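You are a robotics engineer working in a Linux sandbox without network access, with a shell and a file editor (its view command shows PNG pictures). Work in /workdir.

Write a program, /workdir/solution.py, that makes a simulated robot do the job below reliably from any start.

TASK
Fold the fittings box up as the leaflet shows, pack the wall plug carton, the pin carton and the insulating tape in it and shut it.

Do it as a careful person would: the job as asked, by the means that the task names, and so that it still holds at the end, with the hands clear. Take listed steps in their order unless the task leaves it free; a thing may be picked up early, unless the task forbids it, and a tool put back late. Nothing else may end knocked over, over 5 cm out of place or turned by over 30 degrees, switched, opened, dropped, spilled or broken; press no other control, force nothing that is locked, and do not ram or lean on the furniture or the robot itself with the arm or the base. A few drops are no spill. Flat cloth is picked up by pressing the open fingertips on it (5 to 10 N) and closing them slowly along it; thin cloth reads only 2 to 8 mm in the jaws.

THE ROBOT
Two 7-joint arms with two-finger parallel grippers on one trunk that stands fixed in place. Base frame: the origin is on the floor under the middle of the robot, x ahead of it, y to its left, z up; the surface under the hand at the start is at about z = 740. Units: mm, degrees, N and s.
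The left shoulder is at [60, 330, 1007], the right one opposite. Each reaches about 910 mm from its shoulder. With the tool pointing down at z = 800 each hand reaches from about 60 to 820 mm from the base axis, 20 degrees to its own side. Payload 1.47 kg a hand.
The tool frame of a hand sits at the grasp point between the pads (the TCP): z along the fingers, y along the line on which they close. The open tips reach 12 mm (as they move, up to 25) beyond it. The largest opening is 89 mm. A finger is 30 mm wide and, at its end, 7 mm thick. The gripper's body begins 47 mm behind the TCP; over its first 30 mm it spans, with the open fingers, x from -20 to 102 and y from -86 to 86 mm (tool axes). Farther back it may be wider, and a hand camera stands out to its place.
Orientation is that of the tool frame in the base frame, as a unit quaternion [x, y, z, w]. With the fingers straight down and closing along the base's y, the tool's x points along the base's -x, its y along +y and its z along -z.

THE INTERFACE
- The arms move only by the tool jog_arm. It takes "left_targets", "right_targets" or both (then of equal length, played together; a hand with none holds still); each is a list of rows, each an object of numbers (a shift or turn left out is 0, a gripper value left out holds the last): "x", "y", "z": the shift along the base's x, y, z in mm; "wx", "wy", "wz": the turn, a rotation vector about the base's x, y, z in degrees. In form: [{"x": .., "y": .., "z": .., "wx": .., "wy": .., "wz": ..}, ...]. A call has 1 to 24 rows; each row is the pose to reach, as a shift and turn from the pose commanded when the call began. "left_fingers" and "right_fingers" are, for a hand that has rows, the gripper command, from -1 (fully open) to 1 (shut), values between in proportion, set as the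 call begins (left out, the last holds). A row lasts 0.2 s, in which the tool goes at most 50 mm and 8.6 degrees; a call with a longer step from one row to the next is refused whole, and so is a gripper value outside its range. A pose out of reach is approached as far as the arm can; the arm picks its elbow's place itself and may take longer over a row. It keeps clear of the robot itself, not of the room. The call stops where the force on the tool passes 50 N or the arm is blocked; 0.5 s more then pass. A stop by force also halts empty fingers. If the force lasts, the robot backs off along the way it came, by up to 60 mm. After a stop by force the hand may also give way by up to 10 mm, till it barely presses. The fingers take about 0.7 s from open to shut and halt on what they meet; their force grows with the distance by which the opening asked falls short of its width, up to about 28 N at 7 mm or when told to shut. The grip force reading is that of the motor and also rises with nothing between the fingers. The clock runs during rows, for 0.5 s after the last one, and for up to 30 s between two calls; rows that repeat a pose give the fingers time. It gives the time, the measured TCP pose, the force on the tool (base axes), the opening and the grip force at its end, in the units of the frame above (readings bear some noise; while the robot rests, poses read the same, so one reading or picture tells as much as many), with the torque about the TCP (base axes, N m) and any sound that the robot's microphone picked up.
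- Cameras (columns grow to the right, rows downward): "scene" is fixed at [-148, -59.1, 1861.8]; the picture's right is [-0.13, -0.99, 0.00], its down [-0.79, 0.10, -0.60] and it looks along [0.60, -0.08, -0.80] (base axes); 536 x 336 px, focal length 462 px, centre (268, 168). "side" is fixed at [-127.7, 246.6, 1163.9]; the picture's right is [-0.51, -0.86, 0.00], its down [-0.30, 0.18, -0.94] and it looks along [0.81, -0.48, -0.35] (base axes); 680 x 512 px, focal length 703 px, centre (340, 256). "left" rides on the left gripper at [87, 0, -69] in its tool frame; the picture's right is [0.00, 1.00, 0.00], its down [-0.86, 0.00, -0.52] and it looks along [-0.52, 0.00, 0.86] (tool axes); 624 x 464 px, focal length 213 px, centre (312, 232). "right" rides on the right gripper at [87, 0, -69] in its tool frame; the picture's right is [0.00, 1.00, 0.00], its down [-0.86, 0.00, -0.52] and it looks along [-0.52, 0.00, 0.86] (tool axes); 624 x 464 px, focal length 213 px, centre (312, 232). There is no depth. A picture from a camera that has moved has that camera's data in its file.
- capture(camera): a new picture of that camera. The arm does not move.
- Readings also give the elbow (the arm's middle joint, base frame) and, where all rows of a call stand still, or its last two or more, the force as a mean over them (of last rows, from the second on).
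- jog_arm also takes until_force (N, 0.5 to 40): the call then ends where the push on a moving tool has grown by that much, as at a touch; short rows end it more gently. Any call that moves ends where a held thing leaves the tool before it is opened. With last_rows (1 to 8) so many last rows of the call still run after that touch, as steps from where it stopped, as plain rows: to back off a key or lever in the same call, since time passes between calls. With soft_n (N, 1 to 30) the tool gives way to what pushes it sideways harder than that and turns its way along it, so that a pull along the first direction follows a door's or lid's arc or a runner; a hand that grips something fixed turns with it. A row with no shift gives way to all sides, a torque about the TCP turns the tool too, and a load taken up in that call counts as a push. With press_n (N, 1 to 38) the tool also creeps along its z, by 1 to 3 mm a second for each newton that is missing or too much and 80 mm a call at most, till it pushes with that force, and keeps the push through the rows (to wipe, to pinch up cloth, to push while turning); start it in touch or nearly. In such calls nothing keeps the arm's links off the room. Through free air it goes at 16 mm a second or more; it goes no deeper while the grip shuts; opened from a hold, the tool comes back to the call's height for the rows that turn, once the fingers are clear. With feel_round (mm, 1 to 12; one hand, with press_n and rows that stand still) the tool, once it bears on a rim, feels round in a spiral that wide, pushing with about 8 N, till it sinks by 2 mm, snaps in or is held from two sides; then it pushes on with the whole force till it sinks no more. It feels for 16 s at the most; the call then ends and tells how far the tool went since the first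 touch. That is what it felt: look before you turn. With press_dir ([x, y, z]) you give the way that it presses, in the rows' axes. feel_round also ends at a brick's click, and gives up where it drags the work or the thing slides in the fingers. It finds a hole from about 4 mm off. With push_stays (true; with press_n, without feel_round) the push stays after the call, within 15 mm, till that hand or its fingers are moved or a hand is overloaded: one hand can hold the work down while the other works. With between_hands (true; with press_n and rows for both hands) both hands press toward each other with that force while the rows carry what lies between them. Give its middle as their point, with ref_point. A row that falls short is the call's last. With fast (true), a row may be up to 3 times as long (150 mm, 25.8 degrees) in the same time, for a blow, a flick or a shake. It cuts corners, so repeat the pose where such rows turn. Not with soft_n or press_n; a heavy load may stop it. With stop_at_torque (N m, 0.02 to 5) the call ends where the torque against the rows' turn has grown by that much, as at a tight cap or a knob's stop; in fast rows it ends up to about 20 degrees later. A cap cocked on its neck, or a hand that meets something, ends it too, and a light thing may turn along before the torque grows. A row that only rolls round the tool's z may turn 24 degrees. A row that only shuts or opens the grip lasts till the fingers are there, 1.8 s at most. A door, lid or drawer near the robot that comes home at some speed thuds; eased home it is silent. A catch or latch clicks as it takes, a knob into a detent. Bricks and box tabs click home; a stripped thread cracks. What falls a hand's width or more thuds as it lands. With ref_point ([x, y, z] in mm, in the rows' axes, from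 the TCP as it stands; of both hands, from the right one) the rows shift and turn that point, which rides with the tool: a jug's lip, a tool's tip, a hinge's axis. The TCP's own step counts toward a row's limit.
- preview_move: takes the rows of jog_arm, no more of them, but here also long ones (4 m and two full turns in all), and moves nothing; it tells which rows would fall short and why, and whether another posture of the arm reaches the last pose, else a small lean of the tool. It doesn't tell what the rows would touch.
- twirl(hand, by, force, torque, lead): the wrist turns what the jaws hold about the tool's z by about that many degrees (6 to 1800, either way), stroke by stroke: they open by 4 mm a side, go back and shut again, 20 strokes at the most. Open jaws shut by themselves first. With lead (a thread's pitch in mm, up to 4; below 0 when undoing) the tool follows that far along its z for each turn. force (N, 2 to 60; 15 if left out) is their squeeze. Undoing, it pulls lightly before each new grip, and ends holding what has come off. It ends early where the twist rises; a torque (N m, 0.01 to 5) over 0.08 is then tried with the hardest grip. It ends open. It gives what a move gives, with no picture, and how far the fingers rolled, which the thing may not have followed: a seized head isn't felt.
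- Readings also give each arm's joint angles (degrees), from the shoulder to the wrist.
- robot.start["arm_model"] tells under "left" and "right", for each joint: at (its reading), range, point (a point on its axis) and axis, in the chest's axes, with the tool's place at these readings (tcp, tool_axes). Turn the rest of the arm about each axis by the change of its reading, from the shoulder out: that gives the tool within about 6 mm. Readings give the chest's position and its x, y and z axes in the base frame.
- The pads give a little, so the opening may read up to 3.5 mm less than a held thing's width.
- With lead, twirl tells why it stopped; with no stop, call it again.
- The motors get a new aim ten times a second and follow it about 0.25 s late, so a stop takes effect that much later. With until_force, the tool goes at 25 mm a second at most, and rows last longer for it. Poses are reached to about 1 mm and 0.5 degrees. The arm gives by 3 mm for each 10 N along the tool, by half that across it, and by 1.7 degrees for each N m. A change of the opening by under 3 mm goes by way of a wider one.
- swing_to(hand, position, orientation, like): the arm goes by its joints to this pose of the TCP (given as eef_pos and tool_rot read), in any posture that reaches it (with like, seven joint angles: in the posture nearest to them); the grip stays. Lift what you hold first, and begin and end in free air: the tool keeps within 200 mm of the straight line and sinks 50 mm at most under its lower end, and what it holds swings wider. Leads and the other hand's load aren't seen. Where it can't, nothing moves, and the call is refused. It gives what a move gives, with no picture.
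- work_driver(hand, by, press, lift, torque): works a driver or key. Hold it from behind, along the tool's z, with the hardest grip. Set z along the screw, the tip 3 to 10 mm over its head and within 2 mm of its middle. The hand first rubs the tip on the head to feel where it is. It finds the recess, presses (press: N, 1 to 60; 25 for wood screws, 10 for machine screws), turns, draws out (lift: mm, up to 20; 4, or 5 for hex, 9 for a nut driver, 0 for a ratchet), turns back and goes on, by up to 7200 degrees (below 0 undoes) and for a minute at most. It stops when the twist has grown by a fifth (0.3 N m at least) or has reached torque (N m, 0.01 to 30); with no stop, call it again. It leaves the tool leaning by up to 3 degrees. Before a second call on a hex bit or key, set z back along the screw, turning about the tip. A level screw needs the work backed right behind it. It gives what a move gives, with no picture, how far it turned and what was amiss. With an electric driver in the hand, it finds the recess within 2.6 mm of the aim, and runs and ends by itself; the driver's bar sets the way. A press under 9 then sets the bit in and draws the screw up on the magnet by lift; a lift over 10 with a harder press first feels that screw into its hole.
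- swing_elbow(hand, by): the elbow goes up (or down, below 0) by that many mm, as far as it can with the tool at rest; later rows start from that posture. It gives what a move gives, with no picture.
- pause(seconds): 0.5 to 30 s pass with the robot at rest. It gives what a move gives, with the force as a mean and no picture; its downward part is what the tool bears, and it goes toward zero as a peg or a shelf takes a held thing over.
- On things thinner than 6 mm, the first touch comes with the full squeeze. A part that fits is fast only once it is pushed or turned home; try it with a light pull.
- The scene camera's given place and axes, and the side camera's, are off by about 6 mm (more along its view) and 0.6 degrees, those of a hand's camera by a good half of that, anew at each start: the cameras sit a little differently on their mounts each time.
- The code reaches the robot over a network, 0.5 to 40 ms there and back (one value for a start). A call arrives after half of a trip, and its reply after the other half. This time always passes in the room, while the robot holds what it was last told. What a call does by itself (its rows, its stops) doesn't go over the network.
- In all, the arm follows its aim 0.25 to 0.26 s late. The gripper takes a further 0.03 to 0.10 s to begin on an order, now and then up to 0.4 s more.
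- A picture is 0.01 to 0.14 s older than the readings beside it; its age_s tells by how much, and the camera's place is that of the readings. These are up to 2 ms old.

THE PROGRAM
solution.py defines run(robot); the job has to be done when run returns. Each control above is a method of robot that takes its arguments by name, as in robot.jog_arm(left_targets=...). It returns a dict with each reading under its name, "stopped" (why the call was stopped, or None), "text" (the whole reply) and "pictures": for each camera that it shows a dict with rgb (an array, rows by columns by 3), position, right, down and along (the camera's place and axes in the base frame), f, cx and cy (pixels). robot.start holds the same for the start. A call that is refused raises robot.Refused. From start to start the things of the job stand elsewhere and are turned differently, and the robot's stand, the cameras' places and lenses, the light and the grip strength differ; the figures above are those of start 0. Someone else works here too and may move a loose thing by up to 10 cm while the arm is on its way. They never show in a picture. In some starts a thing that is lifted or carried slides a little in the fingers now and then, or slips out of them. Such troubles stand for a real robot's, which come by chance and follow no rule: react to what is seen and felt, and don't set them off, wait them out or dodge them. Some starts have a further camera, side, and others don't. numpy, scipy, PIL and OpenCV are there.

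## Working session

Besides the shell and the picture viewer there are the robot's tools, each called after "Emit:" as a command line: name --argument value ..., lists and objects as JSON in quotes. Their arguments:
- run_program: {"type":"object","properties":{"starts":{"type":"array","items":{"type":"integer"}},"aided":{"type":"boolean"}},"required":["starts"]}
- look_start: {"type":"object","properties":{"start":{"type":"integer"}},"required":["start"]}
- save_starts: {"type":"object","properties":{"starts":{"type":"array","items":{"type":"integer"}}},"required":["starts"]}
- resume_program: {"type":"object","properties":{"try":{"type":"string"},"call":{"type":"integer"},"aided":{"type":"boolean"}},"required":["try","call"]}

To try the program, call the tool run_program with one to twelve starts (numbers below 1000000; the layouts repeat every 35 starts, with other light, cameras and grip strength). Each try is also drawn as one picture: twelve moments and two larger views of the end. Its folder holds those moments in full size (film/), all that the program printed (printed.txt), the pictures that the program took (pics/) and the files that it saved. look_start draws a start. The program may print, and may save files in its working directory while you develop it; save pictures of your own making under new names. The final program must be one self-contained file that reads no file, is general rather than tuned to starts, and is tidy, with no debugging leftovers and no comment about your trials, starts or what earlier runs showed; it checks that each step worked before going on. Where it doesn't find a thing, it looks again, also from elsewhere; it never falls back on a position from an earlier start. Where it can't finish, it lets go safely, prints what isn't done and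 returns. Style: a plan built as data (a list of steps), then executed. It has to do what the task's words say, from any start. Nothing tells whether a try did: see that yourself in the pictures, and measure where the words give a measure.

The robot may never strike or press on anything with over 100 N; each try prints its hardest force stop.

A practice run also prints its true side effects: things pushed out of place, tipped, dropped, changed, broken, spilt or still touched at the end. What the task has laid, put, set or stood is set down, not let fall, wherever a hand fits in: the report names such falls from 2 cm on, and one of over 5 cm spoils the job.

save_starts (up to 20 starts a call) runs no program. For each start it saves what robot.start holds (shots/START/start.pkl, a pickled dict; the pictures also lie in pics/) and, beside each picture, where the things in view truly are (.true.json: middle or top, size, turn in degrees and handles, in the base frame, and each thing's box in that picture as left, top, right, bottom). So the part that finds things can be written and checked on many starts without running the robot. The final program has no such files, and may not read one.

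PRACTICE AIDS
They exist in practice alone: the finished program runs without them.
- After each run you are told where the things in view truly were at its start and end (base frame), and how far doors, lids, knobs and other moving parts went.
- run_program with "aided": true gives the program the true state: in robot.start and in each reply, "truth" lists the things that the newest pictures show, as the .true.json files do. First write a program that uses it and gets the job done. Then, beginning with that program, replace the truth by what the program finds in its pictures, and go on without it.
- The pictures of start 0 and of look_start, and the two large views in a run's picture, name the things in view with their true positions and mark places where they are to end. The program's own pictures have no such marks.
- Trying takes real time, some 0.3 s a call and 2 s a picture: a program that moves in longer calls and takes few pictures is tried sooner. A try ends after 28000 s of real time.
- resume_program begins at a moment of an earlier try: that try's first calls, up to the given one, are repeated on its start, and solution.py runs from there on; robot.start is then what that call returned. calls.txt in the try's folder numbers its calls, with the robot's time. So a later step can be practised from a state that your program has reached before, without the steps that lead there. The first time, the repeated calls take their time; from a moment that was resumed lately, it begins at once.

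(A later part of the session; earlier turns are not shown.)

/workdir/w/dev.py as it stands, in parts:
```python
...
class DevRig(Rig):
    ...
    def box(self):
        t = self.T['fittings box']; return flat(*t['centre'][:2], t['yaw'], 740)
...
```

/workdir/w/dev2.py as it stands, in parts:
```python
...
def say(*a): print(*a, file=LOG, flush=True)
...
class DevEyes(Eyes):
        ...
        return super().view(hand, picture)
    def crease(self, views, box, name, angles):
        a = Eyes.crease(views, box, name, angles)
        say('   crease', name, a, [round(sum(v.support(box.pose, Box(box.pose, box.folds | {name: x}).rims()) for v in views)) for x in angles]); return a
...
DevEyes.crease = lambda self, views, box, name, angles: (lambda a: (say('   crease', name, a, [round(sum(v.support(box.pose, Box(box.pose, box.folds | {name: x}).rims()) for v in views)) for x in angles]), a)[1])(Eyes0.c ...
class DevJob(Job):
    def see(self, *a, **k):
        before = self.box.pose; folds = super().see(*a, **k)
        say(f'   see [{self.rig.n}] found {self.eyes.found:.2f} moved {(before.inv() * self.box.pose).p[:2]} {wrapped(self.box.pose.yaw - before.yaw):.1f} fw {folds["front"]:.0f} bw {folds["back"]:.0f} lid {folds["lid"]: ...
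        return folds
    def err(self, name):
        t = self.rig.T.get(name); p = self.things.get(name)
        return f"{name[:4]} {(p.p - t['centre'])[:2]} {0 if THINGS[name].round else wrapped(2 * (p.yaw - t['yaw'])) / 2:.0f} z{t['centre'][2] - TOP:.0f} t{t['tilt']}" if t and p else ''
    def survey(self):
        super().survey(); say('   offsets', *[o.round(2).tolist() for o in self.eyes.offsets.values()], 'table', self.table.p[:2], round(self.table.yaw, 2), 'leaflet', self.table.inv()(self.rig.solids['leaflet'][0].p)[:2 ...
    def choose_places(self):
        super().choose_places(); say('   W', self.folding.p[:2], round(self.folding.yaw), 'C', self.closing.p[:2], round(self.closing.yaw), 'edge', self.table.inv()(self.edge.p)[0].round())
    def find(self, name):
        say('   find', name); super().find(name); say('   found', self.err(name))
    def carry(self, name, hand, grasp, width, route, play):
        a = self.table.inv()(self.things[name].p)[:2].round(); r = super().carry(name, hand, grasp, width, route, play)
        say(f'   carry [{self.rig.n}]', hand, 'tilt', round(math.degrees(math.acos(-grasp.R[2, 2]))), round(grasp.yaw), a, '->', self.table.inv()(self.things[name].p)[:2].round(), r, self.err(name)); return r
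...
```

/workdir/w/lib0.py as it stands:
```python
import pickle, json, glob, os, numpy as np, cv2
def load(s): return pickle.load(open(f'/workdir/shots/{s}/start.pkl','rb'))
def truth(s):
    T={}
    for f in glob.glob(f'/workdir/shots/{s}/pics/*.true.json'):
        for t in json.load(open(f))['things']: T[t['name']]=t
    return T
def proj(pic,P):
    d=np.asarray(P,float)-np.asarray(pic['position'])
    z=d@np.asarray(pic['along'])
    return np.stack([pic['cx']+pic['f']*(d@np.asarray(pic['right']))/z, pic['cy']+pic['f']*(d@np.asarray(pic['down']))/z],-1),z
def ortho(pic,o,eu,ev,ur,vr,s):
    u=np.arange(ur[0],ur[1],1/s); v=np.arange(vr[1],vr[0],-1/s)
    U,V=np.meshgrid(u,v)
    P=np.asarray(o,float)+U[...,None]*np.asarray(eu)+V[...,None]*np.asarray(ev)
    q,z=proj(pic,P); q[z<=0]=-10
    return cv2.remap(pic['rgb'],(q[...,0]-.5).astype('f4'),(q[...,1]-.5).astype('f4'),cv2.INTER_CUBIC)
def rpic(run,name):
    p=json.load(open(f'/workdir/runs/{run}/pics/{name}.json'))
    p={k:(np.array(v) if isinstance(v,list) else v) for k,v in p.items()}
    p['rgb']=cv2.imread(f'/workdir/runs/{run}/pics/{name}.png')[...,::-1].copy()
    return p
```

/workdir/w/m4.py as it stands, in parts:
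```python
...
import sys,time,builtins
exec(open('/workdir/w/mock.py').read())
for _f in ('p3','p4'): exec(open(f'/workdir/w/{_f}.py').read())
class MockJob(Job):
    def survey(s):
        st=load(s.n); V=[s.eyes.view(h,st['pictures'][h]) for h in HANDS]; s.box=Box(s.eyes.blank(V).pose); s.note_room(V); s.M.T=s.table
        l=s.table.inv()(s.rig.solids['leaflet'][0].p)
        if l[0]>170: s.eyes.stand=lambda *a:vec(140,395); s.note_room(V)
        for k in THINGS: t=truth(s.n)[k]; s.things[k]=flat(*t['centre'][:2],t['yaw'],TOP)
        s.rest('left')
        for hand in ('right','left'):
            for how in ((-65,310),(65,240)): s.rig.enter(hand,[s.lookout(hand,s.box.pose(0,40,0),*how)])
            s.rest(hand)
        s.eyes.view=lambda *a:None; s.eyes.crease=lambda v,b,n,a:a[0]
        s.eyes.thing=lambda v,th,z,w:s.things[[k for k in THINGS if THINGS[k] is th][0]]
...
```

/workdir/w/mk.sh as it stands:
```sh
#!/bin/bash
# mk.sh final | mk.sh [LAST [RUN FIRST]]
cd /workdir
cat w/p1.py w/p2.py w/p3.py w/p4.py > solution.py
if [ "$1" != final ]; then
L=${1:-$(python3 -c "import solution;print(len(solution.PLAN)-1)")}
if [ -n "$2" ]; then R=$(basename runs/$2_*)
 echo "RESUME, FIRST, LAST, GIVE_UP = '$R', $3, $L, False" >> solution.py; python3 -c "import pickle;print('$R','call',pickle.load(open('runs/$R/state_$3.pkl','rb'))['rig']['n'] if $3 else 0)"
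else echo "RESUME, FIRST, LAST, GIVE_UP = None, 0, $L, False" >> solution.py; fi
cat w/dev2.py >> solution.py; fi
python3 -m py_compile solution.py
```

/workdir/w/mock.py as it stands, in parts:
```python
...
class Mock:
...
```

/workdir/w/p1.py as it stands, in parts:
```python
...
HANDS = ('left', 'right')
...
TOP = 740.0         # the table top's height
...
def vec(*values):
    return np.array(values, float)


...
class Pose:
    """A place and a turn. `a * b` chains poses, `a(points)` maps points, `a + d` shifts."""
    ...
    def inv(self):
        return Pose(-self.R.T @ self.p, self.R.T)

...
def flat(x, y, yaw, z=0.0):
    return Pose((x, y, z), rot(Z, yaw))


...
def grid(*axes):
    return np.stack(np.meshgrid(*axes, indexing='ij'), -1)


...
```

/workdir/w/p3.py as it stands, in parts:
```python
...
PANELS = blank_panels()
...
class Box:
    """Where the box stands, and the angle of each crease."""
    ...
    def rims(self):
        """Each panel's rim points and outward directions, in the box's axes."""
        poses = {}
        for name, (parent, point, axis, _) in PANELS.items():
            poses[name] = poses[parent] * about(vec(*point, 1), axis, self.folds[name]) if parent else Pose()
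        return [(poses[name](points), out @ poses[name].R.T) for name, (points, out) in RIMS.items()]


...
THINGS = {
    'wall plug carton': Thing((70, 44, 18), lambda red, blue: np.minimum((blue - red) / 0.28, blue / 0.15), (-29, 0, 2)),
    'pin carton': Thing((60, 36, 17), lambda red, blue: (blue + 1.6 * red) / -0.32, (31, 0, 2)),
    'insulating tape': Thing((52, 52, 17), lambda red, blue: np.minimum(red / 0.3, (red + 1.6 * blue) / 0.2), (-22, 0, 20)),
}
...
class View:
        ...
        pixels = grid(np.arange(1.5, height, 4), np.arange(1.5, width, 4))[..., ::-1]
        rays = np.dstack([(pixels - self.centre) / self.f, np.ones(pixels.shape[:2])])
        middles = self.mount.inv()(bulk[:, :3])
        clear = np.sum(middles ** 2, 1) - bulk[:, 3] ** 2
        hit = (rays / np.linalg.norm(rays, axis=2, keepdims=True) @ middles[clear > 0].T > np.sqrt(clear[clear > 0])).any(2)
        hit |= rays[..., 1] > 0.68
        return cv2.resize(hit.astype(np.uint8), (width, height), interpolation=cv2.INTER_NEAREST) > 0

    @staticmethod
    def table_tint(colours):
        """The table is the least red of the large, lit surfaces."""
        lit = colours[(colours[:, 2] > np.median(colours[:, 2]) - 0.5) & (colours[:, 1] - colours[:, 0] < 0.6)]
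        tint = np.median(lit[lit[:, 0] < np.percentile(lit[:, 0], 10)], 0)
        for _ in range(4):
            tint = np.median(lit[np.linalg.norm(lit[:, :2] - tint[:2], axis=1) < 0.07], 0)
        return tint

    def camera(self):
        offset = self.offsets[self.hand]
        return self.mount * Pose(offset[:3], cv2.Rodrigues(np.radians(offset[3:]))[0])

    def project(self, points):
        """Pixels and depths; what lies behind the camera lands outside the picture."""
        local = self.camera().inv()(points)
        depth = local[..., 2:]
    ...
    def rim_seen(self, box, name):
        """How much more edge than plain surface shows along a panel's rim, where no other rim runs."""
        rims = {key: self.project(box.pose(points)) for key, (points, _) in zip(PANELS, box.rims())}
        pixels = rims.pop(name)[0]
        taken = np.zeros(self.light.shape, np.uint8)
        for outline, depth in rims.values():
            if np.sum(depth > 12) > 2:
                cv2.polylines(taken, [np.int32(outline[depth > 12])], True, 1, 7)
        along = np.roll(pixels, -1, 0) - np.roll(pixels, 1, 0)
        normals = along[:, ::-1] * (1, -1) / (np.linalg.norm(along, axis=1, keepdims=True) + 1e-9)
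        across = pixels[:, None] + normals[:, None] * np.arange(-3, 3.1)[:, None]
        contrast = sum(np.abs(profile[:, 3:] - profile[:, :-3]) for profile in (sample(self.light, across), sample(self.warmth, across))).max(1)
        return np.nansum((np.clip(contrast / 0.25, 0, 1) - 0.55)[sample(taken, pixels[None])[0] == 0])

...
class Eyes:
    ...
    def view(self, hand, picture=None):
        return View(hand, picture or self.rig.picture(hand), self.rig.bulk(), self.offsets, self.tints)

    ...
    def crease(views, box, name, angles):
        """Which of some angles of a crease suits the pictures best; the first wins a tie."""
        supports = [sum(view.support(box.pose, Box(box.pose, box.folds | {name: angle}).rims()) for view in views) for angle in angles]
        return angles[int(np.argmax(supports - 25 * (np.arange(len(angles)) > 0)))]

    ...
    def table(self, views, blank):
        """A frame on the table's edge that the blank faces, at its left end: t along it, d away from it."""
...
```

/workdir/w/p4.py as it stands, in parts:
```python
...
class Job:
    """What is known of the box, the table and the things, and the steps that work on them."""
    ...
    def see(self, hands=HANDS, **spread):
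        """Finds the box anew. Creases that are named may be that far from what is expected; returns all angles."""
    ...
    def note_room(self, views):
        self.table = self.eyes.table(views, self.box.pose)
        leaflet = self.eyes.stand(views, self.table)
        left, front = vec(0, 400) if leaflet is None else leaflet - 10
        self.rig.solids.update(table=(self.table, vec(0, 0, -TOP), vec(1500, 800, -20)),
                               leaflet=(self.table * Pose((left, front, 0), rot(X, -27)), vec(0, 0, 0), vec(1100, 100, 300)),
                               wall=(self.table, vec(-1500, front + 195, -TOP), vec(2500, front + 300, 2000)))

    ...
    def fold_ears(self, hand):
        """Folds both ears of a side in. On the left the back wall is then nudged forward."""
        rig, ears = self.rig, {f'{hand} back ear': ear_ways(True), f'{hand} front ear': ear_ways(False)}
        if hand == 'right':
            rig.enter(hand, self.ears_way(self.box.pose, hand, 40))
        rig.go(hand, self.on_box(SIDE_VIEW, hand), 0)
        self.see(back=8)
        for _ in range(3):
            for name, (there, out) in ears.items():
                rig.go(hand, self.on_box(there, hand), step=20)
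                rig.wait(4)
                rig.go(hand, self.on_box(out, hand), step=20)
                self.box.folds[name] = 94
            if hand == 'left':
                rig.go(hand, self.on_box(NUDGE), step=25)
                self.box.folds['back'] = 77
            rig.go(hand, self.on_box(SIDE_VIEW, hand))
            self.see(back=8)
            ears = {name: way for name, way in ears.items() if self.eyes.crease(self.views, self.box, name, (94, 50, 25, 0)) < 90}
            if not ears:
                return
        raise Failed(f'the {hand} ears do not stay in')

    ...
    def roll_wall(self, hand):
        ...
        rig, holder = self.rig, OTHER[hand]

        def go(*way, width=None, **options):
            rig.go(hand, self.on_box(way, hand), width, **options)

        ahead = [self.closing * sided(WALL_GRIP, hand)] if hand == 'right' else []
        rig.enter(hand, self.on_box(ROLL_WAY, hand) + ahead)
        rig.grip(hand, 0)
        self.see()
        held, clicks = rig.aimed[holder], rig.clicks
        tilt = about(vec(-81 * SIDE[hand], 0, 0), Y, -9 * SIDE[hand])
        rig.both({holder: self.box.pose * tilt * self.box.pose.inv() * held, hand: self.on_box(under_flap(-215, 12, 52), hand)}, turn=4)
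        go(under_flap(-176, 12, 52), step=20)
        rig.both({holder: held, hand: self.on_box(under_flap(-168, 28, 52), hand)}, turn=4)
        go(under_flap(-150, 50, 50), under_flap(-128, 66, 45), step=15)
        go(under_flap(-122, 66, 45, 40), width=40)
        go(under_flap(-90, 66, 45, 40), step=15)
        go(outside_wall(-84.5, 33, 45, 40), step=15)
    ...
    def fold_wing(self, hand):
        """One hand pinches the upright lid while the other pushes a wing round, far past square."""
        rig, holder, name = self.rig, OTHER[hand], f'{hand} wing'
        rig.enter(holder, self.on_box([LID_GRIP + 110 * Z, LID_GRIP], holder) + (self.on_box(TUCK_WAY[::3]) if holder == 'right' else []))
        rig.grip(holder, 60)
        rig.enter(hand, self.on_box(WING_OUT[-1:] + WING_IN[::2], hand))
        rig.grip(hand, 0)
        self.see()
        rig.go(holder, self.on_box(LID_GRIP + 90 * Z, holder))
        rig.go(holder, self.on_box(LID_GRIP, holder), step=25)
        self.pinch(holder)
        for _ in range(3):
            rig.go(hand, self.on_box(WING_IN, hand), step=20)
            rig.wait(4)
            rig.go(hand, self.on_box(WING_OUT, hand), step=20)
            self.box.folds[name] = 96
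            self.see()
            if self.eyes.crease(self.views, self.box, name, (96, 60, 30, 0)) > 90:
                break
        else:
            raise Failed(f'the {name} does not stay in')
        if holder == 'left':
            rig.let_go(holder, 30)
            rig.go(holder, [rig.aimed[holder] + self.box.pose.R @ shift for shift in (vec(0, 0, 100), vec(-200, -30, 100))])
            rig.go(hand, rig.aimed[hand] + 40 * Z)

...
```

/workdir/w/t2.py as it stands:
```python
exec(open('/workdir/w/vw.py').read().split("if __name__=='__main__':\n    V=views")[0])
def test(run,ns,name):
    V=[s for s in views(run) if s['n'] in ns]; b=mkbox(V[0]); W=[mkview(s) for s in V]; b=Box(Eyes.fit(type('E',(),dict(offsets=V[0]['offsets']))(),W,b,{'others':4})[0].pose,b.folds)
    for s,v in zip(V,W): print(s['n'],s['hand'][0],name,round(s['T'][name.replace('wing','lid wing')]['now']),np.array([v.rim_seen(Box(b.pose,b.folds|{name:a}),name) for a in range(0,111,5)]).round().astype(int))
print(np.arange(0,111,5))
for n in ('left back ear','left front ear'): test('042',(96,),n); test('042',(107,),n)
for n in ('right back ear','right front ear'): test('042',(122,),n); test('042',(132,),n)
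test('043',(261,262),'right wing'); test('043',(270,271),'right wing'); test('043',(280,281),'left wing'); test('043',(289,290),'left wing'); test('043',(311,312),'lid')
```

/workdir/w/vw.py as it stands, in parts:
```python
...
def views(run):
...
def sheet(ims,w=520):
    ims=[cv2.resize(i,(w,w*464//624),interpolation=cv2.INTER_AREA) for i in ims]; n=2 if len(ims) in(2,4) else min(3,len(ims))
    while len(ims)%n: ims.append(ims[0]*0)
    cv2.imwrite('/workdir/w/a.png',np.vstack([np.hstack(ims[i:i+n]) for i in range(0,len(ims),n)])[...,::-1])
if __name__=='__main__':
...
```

```bash
cd /workdir/w && python3 - <<'EOF'
s=open('p3.py').read()
s=s.replace('''        for outline, depth in rims.values():
            if np.sum(depth > 12) > 2:
''','''        for key, (outline, depth) in rims.items():
            if np.sum(depth > 12) > 2 and PANELS[key][0] != name:
''')
a=s.index("    @staticmethod\n    def crease("); b=s.index("    @staticmethod\n    def from_above")
s=s[:a]+'''    @staticmethod
    def folded(views, box, name):
        """Whether a panel looks folded square, rather than standing farther open."""
        def seen(angles):
            return max(sum(view.rim_seen(Box(box.pose, box.folds | {name: angle}), name) for view in views) for angle in angles)

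        return seen(range(85, 111, 5)) + 2 > seen(range(0, 71, 5))

'''+s[b:]
open('p3.py','w').write(s)
s=open('p4.py').read()
s=s.replace("if self.eyes.crease(self.views, self.box, name, (94, 50, 25, 0)) < 90}","if not self.eyes.folded(self.views[HANDS.index(hand):][:1], self.box, name)}")
s=s.replace("if self.eyes.crease(self.views, self.box, name, (96, 60, 30, 0)) > 90:","if self.eyes.folded(self.views, self.box, name):")
s=s.replace("""            self.see()
            if self.eyes.crease(self.views, self.box, 'lid', (93, 70, 55, 40, 20)) > 90:""","""            self.see(['right'])
            if self.eyes.folded(self.views, self.box, 'lid'):""")
open('p4.py','w').write(s)
s=open('dev2.py').read()
a=s.index("    def crease(self"); b=s.index("class DevJob")
s=s[:a]+'''    def folded(self, views, box, name):
        a = Eyes0.folded(views, box, name); sc = [sum(v.rim_seen(Box(box.pose, box.folds | {name: x}), name) for v in views) for x in range(0, 111, 5)]
        say('   folded', name, a, round(max(sc[17:]), 1), round(max(sc[:15]), 1), 5 * int(np.argmax(sc))); return a
Rig, Eyes0, Eyes = DevRig, Eyes, DevEyes
'''+s[b:]
open('dev2.py','w').write(s)
s=open('m4.py').read().replace("s.eyes.crease=lambda v,b,n,a:a[0]","s.eyes.folded=lambda *a:True"); open('m4.py','w').write(s)
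EOF
python3 t2.py | tail -2; cat mock.py
```

```text
311 l lid 91 [ -2  -6  -9  -8  -9 -10  -9 -11  -9  -9  -8  -8 -10 -10 -12  -7  -4  -2   6   0   6   1  -6]
312 r lid 91 [ -3  -4 -10  -8  -7  -5  -3  -4  -4  -5  -6   1  -4  -4  -2  -1   1   0   1   9  -4   1   0]
exec(open('/workdir/w/off.py').read())
import sys; sys.path.insert(0,'/workdir/w')
from lib0 import load, truth
Rot=Rotation
def fk(a,q):
    p,R,P,Ax=a.chain(q[None]); return Pose(p[0],R[0]),P[0],Ax[0]
Arm.fk=fk
def tab(s): return flat(480,322,-90,740) if s in (2,3,20,21) else flat(265,130,0,740) if s==13 else flat(261,0,-45,740)
def track(a,goal,q,iters=12):
    for _ in range(iters):
        now,P,Ax=a.fk(q); e=np.r_[(goal.p-now.p)/200,Rot.from_matrix(goal.R@now.R.T).as_rotvec()]
        if np.linalg.norm(e)<2e-3: break
        J=np.vstack([np.cross(Ax,now.p-P).T/200,Ax.T]); W=np.ones(7)
        for _ in range(3):
            Jw=J*W; dq=W*(Jw.T@np.linalg.solve(Jw@Jw.T+0.001*np.eye(6),e)); dq*=min(1,0.15/(abs(dq).max()+1e-9))
            bad=((q+dq<a.limits[:,0])|(q+dq>a.limits[:,1]))&(W>0)
            if not bad.any(): break
            W[bad]=0
        q=np.clip(q+dq,a.limits[:,0],a.limits[:,1])
    return q,np.linalg.norm(e)*200
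def spheres(a,q):
    H,P,Ax=a.fk(q); k=P[5]-Ax[4]*np.sign(Ax[4]@(P[5]-P[3]))*270
    L=[(P[1]+(P[3]-P[1])*t,55) for t in (0,.33,.66,1)]+[(k+(P[5]-k)*t,48) for t in (0,.25,.5,.75)]+[(P[5],70),(H(0,0,-247),55),(H(0,0,-190),45),(H(0,0,-140),48)]
    L+=[(H(0,y,z),32) for y in (-24,24) for z in (-75,-105)]+[(H(93,0,-84),28),(H(0,0,0),20),(H(0,-30,-38),22),(H(0,30,-38),22)]
    return np.array([l[0] for l in L]),np.array([l[1] for l in L])
def boxd(p,lo,hi): return np.linalg.norm(np.maximum(np.maximum(lo-p,p-hi),0),axis=1)
class Mock:
    class Refused(Exception): pass
    def __init__(s,n):
        st=load(n); s.T=tab(n); s.arm={h:Arm(st['arm_model'][h],Pose((0,0,1007))) for h in HANDS}; s.q={h:np.radians(st[h+'_joint angles']) for h in HANDS}
        s.cmd={h:s.arm[h].fk(s.q[h])[0] for h in HANDS}; s.w={h:88.8 for h in HANDS}; s.truth=list(truth(n).values()); s.t=0; s.reset()
        s.start=dict(s.rep(),arm_model=st['arm_model'],**{'chest position':[0,0,1007],'chest axes':np.eye(3)})
    def reset(s): s.worst={}
    def low(s,k,v): s.worst[k]=min(s.worst.get(k,1e9),v)
    def rep(s):
        r={'time':s.t,'stopped':None,'text':'','truth':s.truth,'pictures':{c:None for c in ('left','right','scene','side')}}
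        for h in HANDS:
            H=s.arm[h].fk(s.q[h])[0]
            r.update({h+'_eef_pos':H.p,h+'_tool_rot':Rot.from_matrix(H.R).as_quat(),h+'_joint angles':np.degrees(s.q[h]),h+'_ft_force':np.zeros(3),h+'_ft_torque':np.zeros(3),h+'_gripper_width':s.w[h],h+'_gripper_force':0})
        return r
    def check(s,moved):
        sp={h:spheres(s.arm[h],s.q[h]) for h in HANDS}
        s.low('arms',(np.linalg.norm(sp['left'][0][:,None]-sp['right'][0],axis=2)-sp['left'][1][:,None]-sp['right'][1]).min())
        for h in moved:
            a=s.arm[h]; m=np.degrees(np.minimum(s.q[h]-a.limits[:,0],a.limits[:,1]-s.q[h])); j=int(m.argmin())
            if m[j]<15: s.low(f'{h[0]}J{j+1}',m[j])
            p,r=sp[h]; t=s.T.inv()(p)
            Lf=(Pose((0,383,0),rot(X,-27))).inv()(t)
            s.low(h[0]+'leaf',(boxd(Lf,A(135,0,0),A(555,100,300))-r).min()); s.low(h[0]+'wall',(580-t[:,1]-r).min())
            s.low(h[0]+'tab',(boxd(t[:12],A(0,0,-800),A(1400,580,0))-r[:12]).min())
            s.low(h[0]+'base',min((boxd(p[5:],A(-150,-430,0),A(160,430,745))-r[5:]).min(),(np.linalg.norm(p[7:,:2]-a.points[0,:2],axis=1)-65-r[7:]).min()))
            s.low(h[0]+'reach',649-np.linalg.norm(p[8]-p[0]))
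    def jog_arm(s,**k):
        hs=[h for h in HANDS if h+'_targets' in k]; c0=dict(s.cmd)
        for i in range(len(k[hs[0]+'_targets'])):
            for h in hs:
                r=k[h+'_targets'][i]; goal=Pose(c0[h].p+A(r['x'],r['y'],r['z']),Rot.from_rotvec(np.radians([r['wx'],r['wy'],r['wz']])).as_matrix()@c0[h].R)
                q0=s.q[h]; d,an=gap(goal,s.cmd[h])
                for t in (.5,1): s.q[h],e=track(s.arm[h],mix(s.cmd[h],goal,t),s.q[h])
                s.cmd[h]=goal
                if e>1.5: s.low(h[0]+'MISS',-e)
                s.low(h[0]+'dq',-np.degrees(abs(s.q[h]-q0)).max()*8/max(an,d/6,2))
            s.check(hs); s.t+=.2
        for h in hs:
            if h+'_fingers' in k: s.w[h]=(1-k[h+'_fingers'])*44.4
        s.t+=.5; return s.rep()
    def swing_to(s,hand,position,orientation,like=None):
        goal=Pose(position,Rot.from_quat(orientation).as_matrix()); q1,e=track(s.arm[hand],goal,np.radians(like) if like is not None else s.q[hand],60); q0=s.q[hand]
        if e>1.5: s.low(hand[0]+'MISS',-e)
        for t in np.linspace(0,1,12):
            s.q[hand]=q0+(q1-q0)*t; s.check([hand]); s.low(hand[0]+'swingz',s.arm[hand].fk(s.q[hand])[0].p[2]-740)
        s.cmd[hand]=goal; s.t+=3; return s.rep()
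    def pause(s,seconds): s.t+=seconds; return s.rep()
    def capture(s,camera): return s.rep()
    def report(s,tag):
        lim={'arms':25,'leaf':45,'wall':45,'tab':20,'base':30,'reach':25,'dq':-28,'swingz':150}
        print(f'{tag:10s} t={s.t:.0f}',{k:round(v) for k,v in s.worst.items() if v<lim.get(k,lim.get(k[1:],1e9))},*[np.round(np.degrees(s.q[h])).astype(int) for h in HANDS]); s.reset()
```

```bash
cd /workdir/w && ./mk.sh
```

```text
(no output)
```

Emit:
run_program --starts '[0,5,8,11]' --aided true

```text
start 0: the program ran to its end; ended at 76 s after 28 calls; force stops 0; side effects: none; picture: runs/044_start0/film.png
truly, at the start (base frame, mm): fittings box middle [592.0, -220.0, 741.0], turned -60.0 degrees; wall plug carton middle [484.0, 125.0, 749.0], turned -57.0 degrees; fittings box inside top [595.0, -218.0, 742.0], turned -60.0 degrees; pin carton middle [808.0, -272.0, 748.0], turned 60.0 degrees; insulating tape middle [455.0, 21.0, 748.0], turned 78.0 degrees; fittings box front wall middle [528.0, -257.0, 741.0], turned to 0.0 degrees (shut 90.0, open 0.0); fittings box left front ear middle [479.0, -170.0, 741.0], turned to -0.0 degrees (shut 90.0, open 0.0); fittings box right front ear middle [578.0, -342.0, 741.0], turned to -0.0 degrees (shut 90.0, open 0.0); fittings box left outer wall middle [538.0, -127.0, 741.0], turned to -0.0 degrees (shut 90.0, open 0.0); fittings box right outer wall middle [645.0, -313.0, 741.0], turned to -0.0 degrees (shut 90.0, open 0.0); fittings box left wall top middle [524.0, -103.0, 741.0], turned to -0.0 degrees (shut 90.0, open 0.0); fittings box right wall top middle [659.0, -337.0, 741.0], turned to -0.0 degrees (shut 90.0, open 0.0); fittings box left inner wall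 middle [510.0, -79.0, 741.0], turned to -0.0 degrees (shut 90.0, open 0.0); fittings box back wall middle [656.0, -183.0, 741.0], turned to -0.0 degrees (shut 90.0, open 0.0); fittings box right inner wall middle [673.0, -361.0, 741.0], turned to -0.0 degrees (shut 90.0, open 0.0); fittings box left back ear middle [605.0, -98.0, 741.0], turned to 0.0 degrees (shut 90.0, open 0.0)
truly, at the end (base frame, mm): fittings box middle [592.0, -220.0, 741.0], turned -60.0 degrees; wall plug carton middle [554.0, 205.0, 749.0], turned -45.0 degrees; fittings box inside top [595.0, -218.0, 742.0], turned -60.0 degrees; pin carton middle [808.0, -272.0, 748.0], turned 60.0 degrees; insulating tape middle [455.0, 21.0, 748.0], turned 78.0 degrees; box leaflet middle [800.0, 60.0, 873.0], turned -47.0 degrees; fittings box right front ear middle [578.0, -342.0, 741.0], turned to -0.0 degrees (shut 90.0, open 0.0); fittings box front wall middle [528.0, -257.0, 741.0], turned to 0.0 degrees (shut 90.0, open 0.0); fittings box left inner wall middle [510.0, -79.0, 741.0], turned to -0.0 degrees (shut 90.0, open 0.0); fittings box left front ear middle [479.0, -170.0, 741.0], turned to -0.0 degrees (shut 90.0, open 0.0); fittings box left lid wing middle [675.0, -66.0, 741.0], turned to 0.0 degrees (shut 90.0, open 0.0); fittings box left back ear middle [605.0, -98.0, 741.0], turned to 0.0 degrees (shut 90.0, open 0.0); fittings box right outer wall middle [645.0, -313.0, 741.0], turned to -0.0 degrees (shut 90.0, open 0.0); fittings box left wall top middle [524.0, -103.0, 741.0], turned to -0.0 degrees (shut 90.0, open 0.0); fittings box right wall top middle [659.0, -337.0, 741.0], turned to -0.0 degrees (shut 90.0, open 0.0); fittings box right inner wall middle [673.0, -361.0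, 741.0], turned to -0.0 degrees (shut 90.0, open 0.0)
truly, parts that move: fittings box front wall turns from 90 (shut) to 0 (open) degrees: 0 at the start, 0 to 0 on the way, 0 at the end; fittings box left front ear turns from 90 (shut) to 0 (open) degrees: -0 at the start, -0 to -0 on the way, -0 at the end; fittings box right front ear turns from 90 (shut) to 0 (open) degrees: -0 at the start, -0 to -0 on the way, -0 at the end; fittings box left outer wall turns from 90 (shut) to 0 (open) degrees: -0 at the start, -0 to -0 on the way, -0 at the end; fittings box right outer wall turns from 90 (shut) to 0 (open) degrees: -0 at the start, -0 to -0 on the way, -0 at the end; fittings box left wall top turns from 90 (shut) to 0 (open) degrees: -0 at the start, -0 to -0 on the way, -0 at the end; fittings box right wall top turns from 90 (shut) to 0 (open) degrees: -0 at the start, -0 to -0 on the way, -0 at the end; fittings box left inner wall turns from 90 (shut) to 0 (open) degrees: -0 at the start, -0 to -0 on the way, -0 at the end
FAILED 2 make room [28]: there is no room to put the pin carton aside

start 5: the program ran to its end; ended at 74 s after 28 calls; force stops 0; side effects: none; picture: runs/044_start5/film.png
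truly, at the start (base frame, mm): fittings box middle [584.0, -100.0, 741.0], turned -83.0 degrees; wall plug carton middle [512.0, 147.0, 749.0], turned 21.0 degrees; fittings box inside top [588.0, -99.0, 742.0], turned -83.0 degrees; pin carton middle [801.0, -147.0, 750.0], turned 23.0 degrees; insulating tape middle [440.0, 55.0, 748.0], turned 42.0 degrees; fittings box left inner wall middle [565.0, 62.0, 741.0], turned to -0.0 degrees (shut 90.0, open 0.0); fittings box left front ear middle [500.0, -10.0, 741.0], turned to -0.0 degrees (shut 90.0, open 0.0); fittings box left wall top middle [568.0, 35.0, 741.0], turned to -0.0 degrees (shut 90.0, open 0.0); fittings box left outer wall middle [571.0, 6.0, 741.0], turned to -0.0 degrees (shut 90.0, open 0.0); fittings box right front ear middle [523.0, -207.0, 741.0], turned to 0.0 degrees (shut 90.0, open 0.0); fittings box front wall middle [510.0, -108.0, 741.0], turned to 0.0 degrees (shut 90.0, open 0.0); fittings box left back ear middle [644.0, 7.0, 741.0], turned to 0.0 degrees (shut 90.0, open 0.0); fittings box right outer wall middle [596.0, -206.0, 741.0], turned to 0.0 degrees (shut 90.0, open 0.0); fittings box right wall top middle [599.0, -234.0, 741.0], turned to -0.0 degrees (shut 90.0, open 0.0); fittings box right inner wall middle [602.0, -262.0, 741.0], turned to -0.0 degrees (shut 90.0, open 0.0); fittings box left lid wing middle [721.0, 8.0, 741.0], turned to 0.0 degrees (shut 90.0, open 0.0)
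truly, at the end (base frame, mm): fittings box middle [584.0, -100.0, 741.0], turned -83.0 degrees; wall plug carton middle [607.0, 254.0, 749.0], turned -11.0 degrees; fittings box inside top [588.0, -99.0, 742.0], turned -83.0 degrees; pin carton middle [801.0, -147.0, 750.0], turned 23.0 degrees; insulating tape middle [440.0, 55.0, 748.0], turned 42.0 degrees; fittings box left inner wall middle [565.0, 62.0, 741.0], turned to -0.0 degrees (shut 90.0, open 0.0); box leaflet middle [841.0, 96.0, 873.0], turned -44.0 degrees; fittings box left wall top middle [568.0, 35.0, 741.0], turned to -0.0 degrees (shut 90.0, open 0.0); fittings box left back ear middle [644.0, 7.0, 741.0], turned to 0.0 degrees (shut 90.0, open 0.0); fittings box left outer wall middle [571.0, 6.0, 741.0], turned to -0.0 degrees (shut 90.0, open 0.0); fittings box left lid wing middle [721.0, 8.0, 741.0], turned to 0.0 degrees (shut 90.0, open 0.0); fittings box left front ear middle [500.0, -10.0, 741.0], turned to -0.0 degrees (shut 90.0, open 0.0); fittings box right front ear middle [523.0, -207.0, 741.0], turned to 0.0 degrees (shut 90.0, open 0.0); fittings box right inner wall middle [602.0, -262.0, 741.0], turned to -0.0 degrees (shut 90.0, open 0.0); fittings box right wall top middle [599.0, -234.0, 741.0], turned to -0.0 degrees (shut 90.0, open 0.0); fittings box right outer wall middle [596.0, -206.0, 741.0], turned to 0.0 degrees (shut 90.0, open 0.0)
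truly, parts that move: fittings box left inner wall turns from 90 (shut) to 0 (open) degrees: -0 at the start, -0 to -0 on the way, -0 at the end; fittings box left front ear turns from 90 (shut) to 0 (open) degrees: -0 at the start, -0 to -0 on the way, -0 at the end; fittings box left wall top turns from 90 (shut) to 0 (open) degrees: -0 at the start, -0 to -0 on the way, -0 at the end; fittings box left outer wall turns from 90 (shut) to 0 (open) degrees: -0 at the start, -0 to -0 on the way, -0 at the end; fittings box right front ear turns from 90 (shut) to 0 (open) degrees: 0 at the start, 0 to 0 on the way, 0 at the end; fittings box front wall turns from 90 (shut) to 0 (open) degrees: 0 at the start, 0 to 0 on the way, 0 at the end; fittings box left back ear turns from 90 (shut) to 0 (open) degrees: 0 at the start, 0 to 0 on the way, 0 at the end; fittings box right outer wall turns from 90 (shut) to 0 (open) degrees: 0 at the start, 0 to 0 on the way, 0 at the end
FAILED 2 make room [28]: there is no room to put the pin carton aside

start 8: the program ran to its end; ended at 74 s after 28 calls; force stops 0; side effects: none; picture: runs/044_start8/film.png
truly, at the start (base frame, mm): fittings box middle [591.0, -179.0, 741.0], turned -77.0 degrees; wall plug carton middle [586.0, 88.0, 749.0], turned 44.0 degrees; fittings box inside top [595.0, -178.0, 742.0], turned -77.0 degrees; pin carton middle [863.0, -161.0, 750.0], turned -144.0 degrees; insulating tape middle [479.0, 159.0, 748.0], turned 133.0 degrees; fittings box front wall middle [519.0, -195.0, 741.0], turned to 0.0 degrees (shut 90.0, open 0.0); fittings box right front ear middle [542.0, -292.0, 741.0], turned to -0.0 degrees (shut 90.0, open 0.0); box leaflet middle [832.0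, 111.0, 873.0], turned -45.0 degrees; fittings box left front ear middle [498.0, -98.0, 741.0], turned to -0.0 degrees (shut 90.0, open 0.0); fittings box left inner wall middle [555.0, -20.0, 741.0], turned to -0.0 degrees (shut 90.0, open 0.0); fittings box right outer wall middle [615.0, -283.0, 741.0], turned to 0.0 degrees (shut 90.0, open 0.0); fittings box right wall top middle [621.0, -311.0, 741.0], turned to -0.0 degrees (shut 90.0, open 0.0); fittings box right inner wall middle [627.0, -338.0, 741.0], turned to -0.0 degrees (shut 90.0, open 0.0); fittings box left wall top middle [562.0, -47.0, 741.0], turned to -0.0 degrees (shut 90.0, open 0.0); fittings box left back ear middle [640.0, -66.0, 741.0], turned to 0.0 degrees (shut 90.0, open 0.0); fittings box left outer wall middle [568.0, -74.0, 741.0], turned to -0.0 degrees (shut 90.0, open 0.0)
truly, at the end (base frame, mm): fittings box middle [591.0, -179.0, 741.0], turned -77.0 degrees; wall plug carton middle [630.0, 132.0, 749.0], turned 45.0 degrees; fittings box inside top [595.0, -178.0, 742.0], turned -77.0 degrees; pin carton middle [863.0, -161.0, 750.0], turned -144.0 degrees; insulating tape middle [479.0, 159.0, 748.0], turned 133.0 degrees; box leaflet middle [835.0, 113.0, 873.0], turned -46.0 degrees; fittings box left inner wall middle [555.0, -20.0, 741.0], turned to -0.0 degrees (shut 90.0, open 0.0); fittings box left wall top middle [562.0, -47.0, 741.0], turned to -0.0 degrees (shut 90.0, open 0.0); fittings box left back ear middle [640.0, -66.0, 741.0], turned to 0.0 degrees (shut 90.0, open 0.0); fittings box left outer wall middle [568.0, -74.0, 741.0], turned to -0.0 degrees (shut 90.0, open 0.0); fittings box left lid wing middle [717.0, -57.0, 741.0], turned to 0.0 degrees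 (shut 90.0, open 0.0); fittings box left front ear middle [498.0, -98.0, 741.0], turned to -0.0 degrees (shut 90.0, open 0.0); fittings box right front ear middle [542.0, -292.0, 741.0], turned to -0.0 degrees (shut 90.0, open 0.0); fittings box back wall middle [664.0, -162.0, 741.0], turned to -0.0 degrees (shut 90.0, open 0.0); fittings box lid middle [735.0, -146.0, 741.0], turned to -0.0 degrees (shut 90.0, open 0.0); fittings box right inner wall middle [627.0, -338.0, 741.0], turned to -0.0 degrees (shut 90.0, open 0.0)
truly, parts that move: fittings box front wall turns from 90 (shut) to 0 (open) degrees: 0 at the start, 0 to 0 on the way, 0 at the end; fittings box right front ear turns from 90 (shut) to 0 (open) degrees: -0 at the start, -0 to -0 on the way, -0 at the end; fittings box left front ear turns from 90 (shut) to 0 (open) degrees: -0 at the start, -0 to -0 on the way, -0 at the end; fittings box left inner wall turns from 90 (shut) to 0 (open) degrees: -0 at the start, -0 to -0 on the way, -0 at the end; fittings box right outer wall turns from 90 (shut) to 0 (open) degrees: 0 at the start, 0 to 0 on the way, 0 at the end; fittings box right wall top turns from 90 (shut) to 0 (open) degrees: -0 at the start, -0 to -0 on the way, -0 at the end; fittings box right inner wall turns from 90 (shut) to 0 (open) degrees: -0 at the start, -0 to -0 on the way, -0 at the end; fittings box left wall top turns from 90 (shut) to 0 (open) degrees: -0 at the start, -0 to -0 on the way, -0 at the end
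FAILED 2 make room [28]: there is no room to put the pin carton aside

start 11: the program ran to its end; ended at 74 s after 28 calls; force stops 0; side effects: none; picture: runs/044_start11/film.png
truly, at the start (base frame, mm): fittings box middle [517.0, -190.0, 741.0], turned -39.0 degrees; wall plug carton middle [570.0, 87.0, 749.0], turned -69.0 degrees; fittings box inside top [520.0, -187.0, 742.0], turned -39.0 degrees; pin carton middle [873.0, -329.0, 748.0], turned -147.0 degrees; insulating tape middle [477.0, 38.0, 748.0], turned -164.0 degrees; fittings box left lid wing middle [539.0, -16.0, 741.0], turned to 0.0 degrees (shut 90.0, open 0.0); fittings box left back ear middle [485.0, -71.0, 741.0], turned to 0.0 degrees (shut 90.0, open 0.0); fittings box left inner wall middle [390.0, -88.0, 741.0], turned to -0.0 degrees (shut 90.0, open 0.0); fittings box left wall top middle [412.0, -105.0, 741.0], turned to -0.0 degrees (shut 90.0, open 0.0); fittings box front wall middle [471.0, -248.0, 741.0], turned to 0.0 degrees (shut 90.0, open 0.0); fittings box left outer wall middle [434.0, -123.0, 741.0], turned to -0.0 degrees (shut 90.0, open 0.0); fittings box right front ear middle [549.0, -309.0, 741.0], turned to -0.0 degrees (shut 90.0, open 0.0); fittings box lid middle [610.0, -75.0, 741.0], turned to -0.0 degrees (shut 90.0, open 0.0); fittings box tuck flap middle [654.0, -20.0, 741.0], turned to -0.0 degrees (shut 90.0, open 0.0); fittings box back wall middle [564.0, -132.0, 741.0], turned to -0.0 degrees (shut 90.0, open 0.0); fittings box left front ear middle [394.0, -185.0, 741.0], turned to -0.0 degrees (shut 90.0, open 0.0)
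truly, at the end (base frame, mm): fittings box middle [517.0, -190.0, 741.0], turned -39.0 degrees; wall plug carton middle [609.0, 206.0, 749.0], turned -55.0 degrees; fittings box inside top [520.0, -187.0, 742.0], turned -39.0 degrees; pin carton middle [873.0, -329.0, 748.0], turned -147.0 degrees; insulating tape middle [477.0, 38.0, 748.0], turned -164.0 degrees; fittings box front wall middle [471.0, -248.0, 741.0], turned to 0.0 degrees (shut 90.0, open 0.0); fittings box right front ear middle [549.0, -309.0, 741.0], turned to -0.0 degrees (shut 90.0, open 0.0); fittings box left lid wing middle [539.0, -16.0, 741.0], turned to 0.0 degrees (shut 90.0, open 0.0); fittings box left front ear middle [394.0, -185.0, 741.0], turned to -0.0 degrees (shut 90.0, open 0.0); box leaflet middle [832.0, 40.0, 873.0], turned -45.0 degrees; fittings box tuck flap middle [654.0, -20.0, 741.0], turned to -0.0 degrees (shut 90.0, open 0.0); fittings box right outer wall middle [601.0, -257.0, 741.0], turned to -0.0 degrees (shut 90.0, open 0.0); fittings box right wall top middle [623.0, -275.0, 741.0], turned to -0.0 degrees (shut 90.0, open 0.0); fittings box right inner wall middle [644.0, -292.0, 741.0], turned to -0.0 degrees (shut 90.0, open 0.0); fittings box left outer wall middle [434.0, -123.0, 741.0], turned to -0.0 degrees (shut 90.0, open 0.0); fittings box lid middle [610.0, -75.0, 741.0], turned to -0.0 degrees (shut 90.0, open 0.0)
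truly, parts that move: fittings box left lid wing turns from 90 (shut) to 0 (open) degrees: 0 at the start, 0 to 0 on the way, 0 at the end; fittings box left back ear turns from 90 (shut) to 0 (open) degrees: 0 at the start, 0 to 0 on the way, 0 at the end; fittings box left inner wall turns from 90 (shut) to 0 (open) degrees: -0 at the start, -0 to -0 on the way, -0 at the end; fittings box left wall top turns from 90 (shut) to 0 (open) degrees: -0 at the start, -0 to -0 on the way, -0 at the end; fittings box front wall turns from 90 (shut) to 0 (open) degrees: 0 at the start, 0 to 0 on the way, 0 at the end; fittings box left outer wall turns from 90 (shut) to 0 (open) degrees: -0 at the start, -0 to -0 on the way, -0 at the end; fittings box right front ear turns from 90 (shut) to 0 (open) degrees: -0 at the start, -0 to -0 on the way, -0 at the end; fittings box lid turns from 90 (shut) to 0 (open) degrees: -0 at the start, -0 to -0 on the way, -0 at the end
FAILED 2 make room [28]: there is no room to put the insulating tape aside
```

```bash
cd /workdir/w && ls ../runs | tail -5; grep -h "W \[" ../runs/044_*/log.txt; grep -h "^== [12]" ../runs/044_*/log.txt | cut -c1-60; cat > lay.py <<'EOF'
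# top views of layouts in table axes
import sys,time,pickle,os
exec(open('/workdir/w/mock.py').read())
for _f in ('p3','p4'): exec(open(f'/workdir/w/{_f}.py').read())
def frames():
    if os.path.exists('/workdir/w/frames.pkl'): return pickle.load(open('/workdir/w/frames.pkl','rb'))
    F={}
    for n in range(35):
        M=Mock(n); j=Job(M); st=load(n); V=[j.eyes.view(h,st['pictures'][h]) for h in HANDS]; j.box=Box(j.eyes.blank(V).pose); j.note_room(V)
        l=j.table.inv()(j.rig.solids['leaflet'][0].p)[:2]+10; F[n]=(j.table.p,j.table.R,l if l[0]<180 else vec(150,400))
    pickle.dump(F,open('/workdir/w/frames.pkl','wb')); return F
S=.36
def canvas(n,T,l):
    im=np.full((300,380,3),255,np.uint8); Ti=T.inv()
    def px(P): q=Ti(P)[...,:2]; return np.int32(np.stack([(q[...,0]+230)*S,300-(q[...,1]+230)*S],-1))
    def poly(P,c,w=1,cl=True): cv2.polylines(im,[px(np.array(P,float))],cl,c,w,cv2.LINE_AA)
    poly(T([(900,0,0),(0,0,0),(0,585,0),(900,585,0)]),(0,0,0),1,False); poly(T([(*l,0),(l[0]+420,l[1],0)]),(0,0,0),3)
    for sy in (330,-330):
        for r in (670,): poly([(60+r*math.cos(a),sy+r*math.sin(a),0) for a in np.linspace(-2,2,60)],(0,170,0) if sy>0 else (200,120,0),1,False)
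    poly([(160,-430,0),(160,430,0)],(120,120,120),2); cv2.putText(im,str(n),(4,16),0,.6,(0,0,0),2)
    return im,poly
def blank(poly,P,c):
    for nm,pn in PANELS.items(): poly(P(np.c_[pn[3],np.zeros(len(pn[3]))]),c)
COL={'wall plug carton':(255,0,0),'pin carton':(0,190,220),'insulating tape':(0,0,255)}
def thing(poly,k,P,w=2): c=THINGS[k].corners[::2]; poly(P(c[cv2.convexHull(np.float32(c[:,:2]),returnPoints=False)[:,0]]),COL[k],w)
def sheet2(ims,n=4):
    while len(ims)%n: ims.append(ims[0]*0+255)
    cv2.imwrite('/workdir/w/a.png',np.vstack([np.hstack(ims[i:i+n]) for i in range(0,len(ims),n)]))
if __name__=='__main__':
    F=frames(); ims=[]
    for n in map(int,sys.argv[1:]):
        T=Pose(*F[n][:2]); im,poly=canvas(n,T,F[n][2]); t=truth(n); b=t['fittings box']; blank(poly,flat(*b['centre'][:2],b['yaw'],TOP),(60,120,170))
        for k in THINGS: thing(poly,k,flat(*t[k]['centre'][:2],t[k]['yaw'],TOP))
        ims.append(im)
    sheet2(ims)
EOF
python3 lay.py 0 5 8 11 26 30 4 7 2 3 20 13
```

```text
043_start27
044_start0
044_start11
044_start5
044_start8
   W [450. -90.] -70 C [420. -90.] -70 edge 400.0
   W [450. -60.] -80 C [420. -90.] -80 edge 280.0
   W [450. -30.] -80 C [450. -30.] -70 edge 340.0
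   W [450. -30.] -80 C [450. -30.] -70 edge 400.0
== 1 choose where to work [15] t=27 real=20  | [0 0 1] 0 til
== 2 make room [15] t=27 real=115  | [0 0 1] 0 tilt 0
== 1 choose where to work [15] t=26 real=20  | [-1 -1  1] -0
== 2 make room [15] t=26 real=98  | [-1 -1  1] -0 tilt 0
== 1 choose where to work [15] t=26 real=25  | [0 0 1] 0 til
== 2 make room [15] t=26 real=110  | [0 0 1] 0 tilt 0
== 1 choose where to work [15] t=27 real=23  | [ 0 -1  1] 0 
== 2 make room [15] t=27 real=114  | [ 0 -1  1] 0 tilt 0
```

View /workdir/w/a.png

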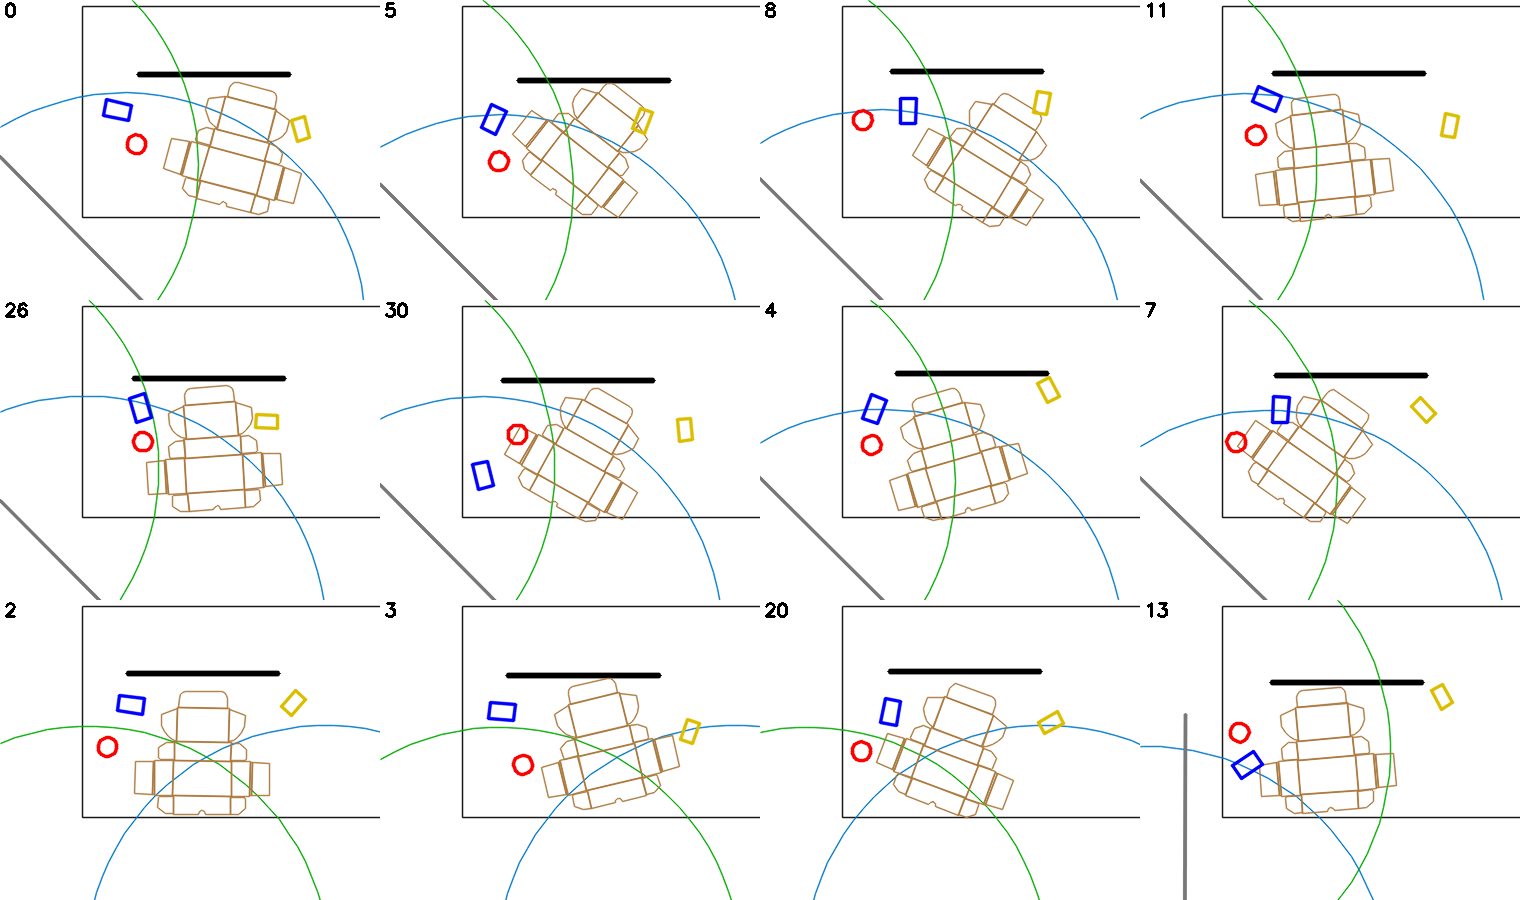

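```bash
cd /workdir/w && cat lib0.py | head -30; cat > t2.py <<'EOF'
exec(open('/workdir/w/lay.py').read().split("if __name__")[0])
import collections
F=frames(); D=collections.defaultdict(list)
for n in range(35):
    T=Pose(*F[n][:2])
    for k,t in truth(n).items():
        if not k.startswith('fittings box '): D[k].append(T.inv()(t['centre']))
for k,v in D.items(): v=np.array(v); print(k,len(v),v.min(0).round(),v.max(0).round())
ims=[]
for n in (0,2,13,26,11,20):
    M=Mock(n); j=Job(M); st=load(n); V=[j.eyes.view(h,st['pictures'][h]) for h in HANDS]; T=Pose(*F[n][:2])
    P=T(grid(np.arange(-50,1000,2.5),np.arange(-30,620,2.5),[0])[:,:,0]); p=st['pictures']['scene']; C=Pose(p['position'],np.column_stack([p[k] for k in ('right','down','along')])); L=C.inv()(P); px=np.float32(vec(p['cx'],p['cy'])+p['f']*L[...,:2]/L[...,2:])
    im=cv2.remap(np.ascontiguousarray(p['rgb']),px,None,1).transpose(1,0,2)[::-1,:,::-1].copy()
    for t in (600,700): cv2.line(im,((t+50)*2//5,0),((t+50)*2//5,300),(0,0,255))
    ims.append(im)
sheet2(ims,3)
EOF
python3 t2.py
```

```text
import pickle, json, glob, os, numpy as np, cv2
def load(s): return pickle.load(open(f'/workdir/shots/{s}/start.pkl','rb'))
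def truth(s):
    T={}
    for f in glob.glob(f'/workdir/shots/{s}/pics/*.true.json'):
        for t in json.load(open(f))['things']: T[t['name']]=t
    return T
def proj(pic,P):
    d=np.asarray(P,float)-np.asarray(pic['position'])
    z=d@np.asarray(pic['along'])
    return np.stack([pic['cx']+pic['f']*(d@np.asarray(pic['right']))/z, pic['cy']+pic['f']*(d@np.asarray(pic['down']))/z],-1),z
def ortho(pic,o,eu,ev,ur,vr,s):
    u=np.arange(ur[0],ur[1],1/s); v=np.arange(vr[1],vr[0],-1/s)
    U,V=np.meshgrid(u,v)
    P=np.asarray(o,float)+U[...,None]*np.asarray(eu)+V[...,None]*np.asarray(ev)
    q,z=proj(pic,P); q[z<=0]=-10
    return cv2.remap(pic['rgb'],(q[...,0]-.5).astype('f4'),(q[...,1]-.5).astype('f4'),cv2.INTER_CUBIC)
def rpic(run,name):
    p=json.load(open(f'/workdir/runs/{run}/pics/{name}.json'))
    p={k:(np.array(v) if isinstance(v,list) else v) for k,v in p.items()}
    p['rgb']=cv2.imread(f'/workdir/runs/{run}/pics/{name}.png')[...,::-1].copy()
    return p
fittings box 35 [219.  77.   1.] [416. 148.   1.]
wall plug carton 35 [53. 86.  9.] [241. 400.  11.]
pin carton 35 [498. 128.   8.] [647. 352.  10.]
insulating tape 35 [-0. 72.  8.] [167. 387.  10.]
wide washer 3 [739.  85.  19.] [787.  86.  19.]
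box leaflet 4 [338. 463. 133.] [357. 487. 133.]
```

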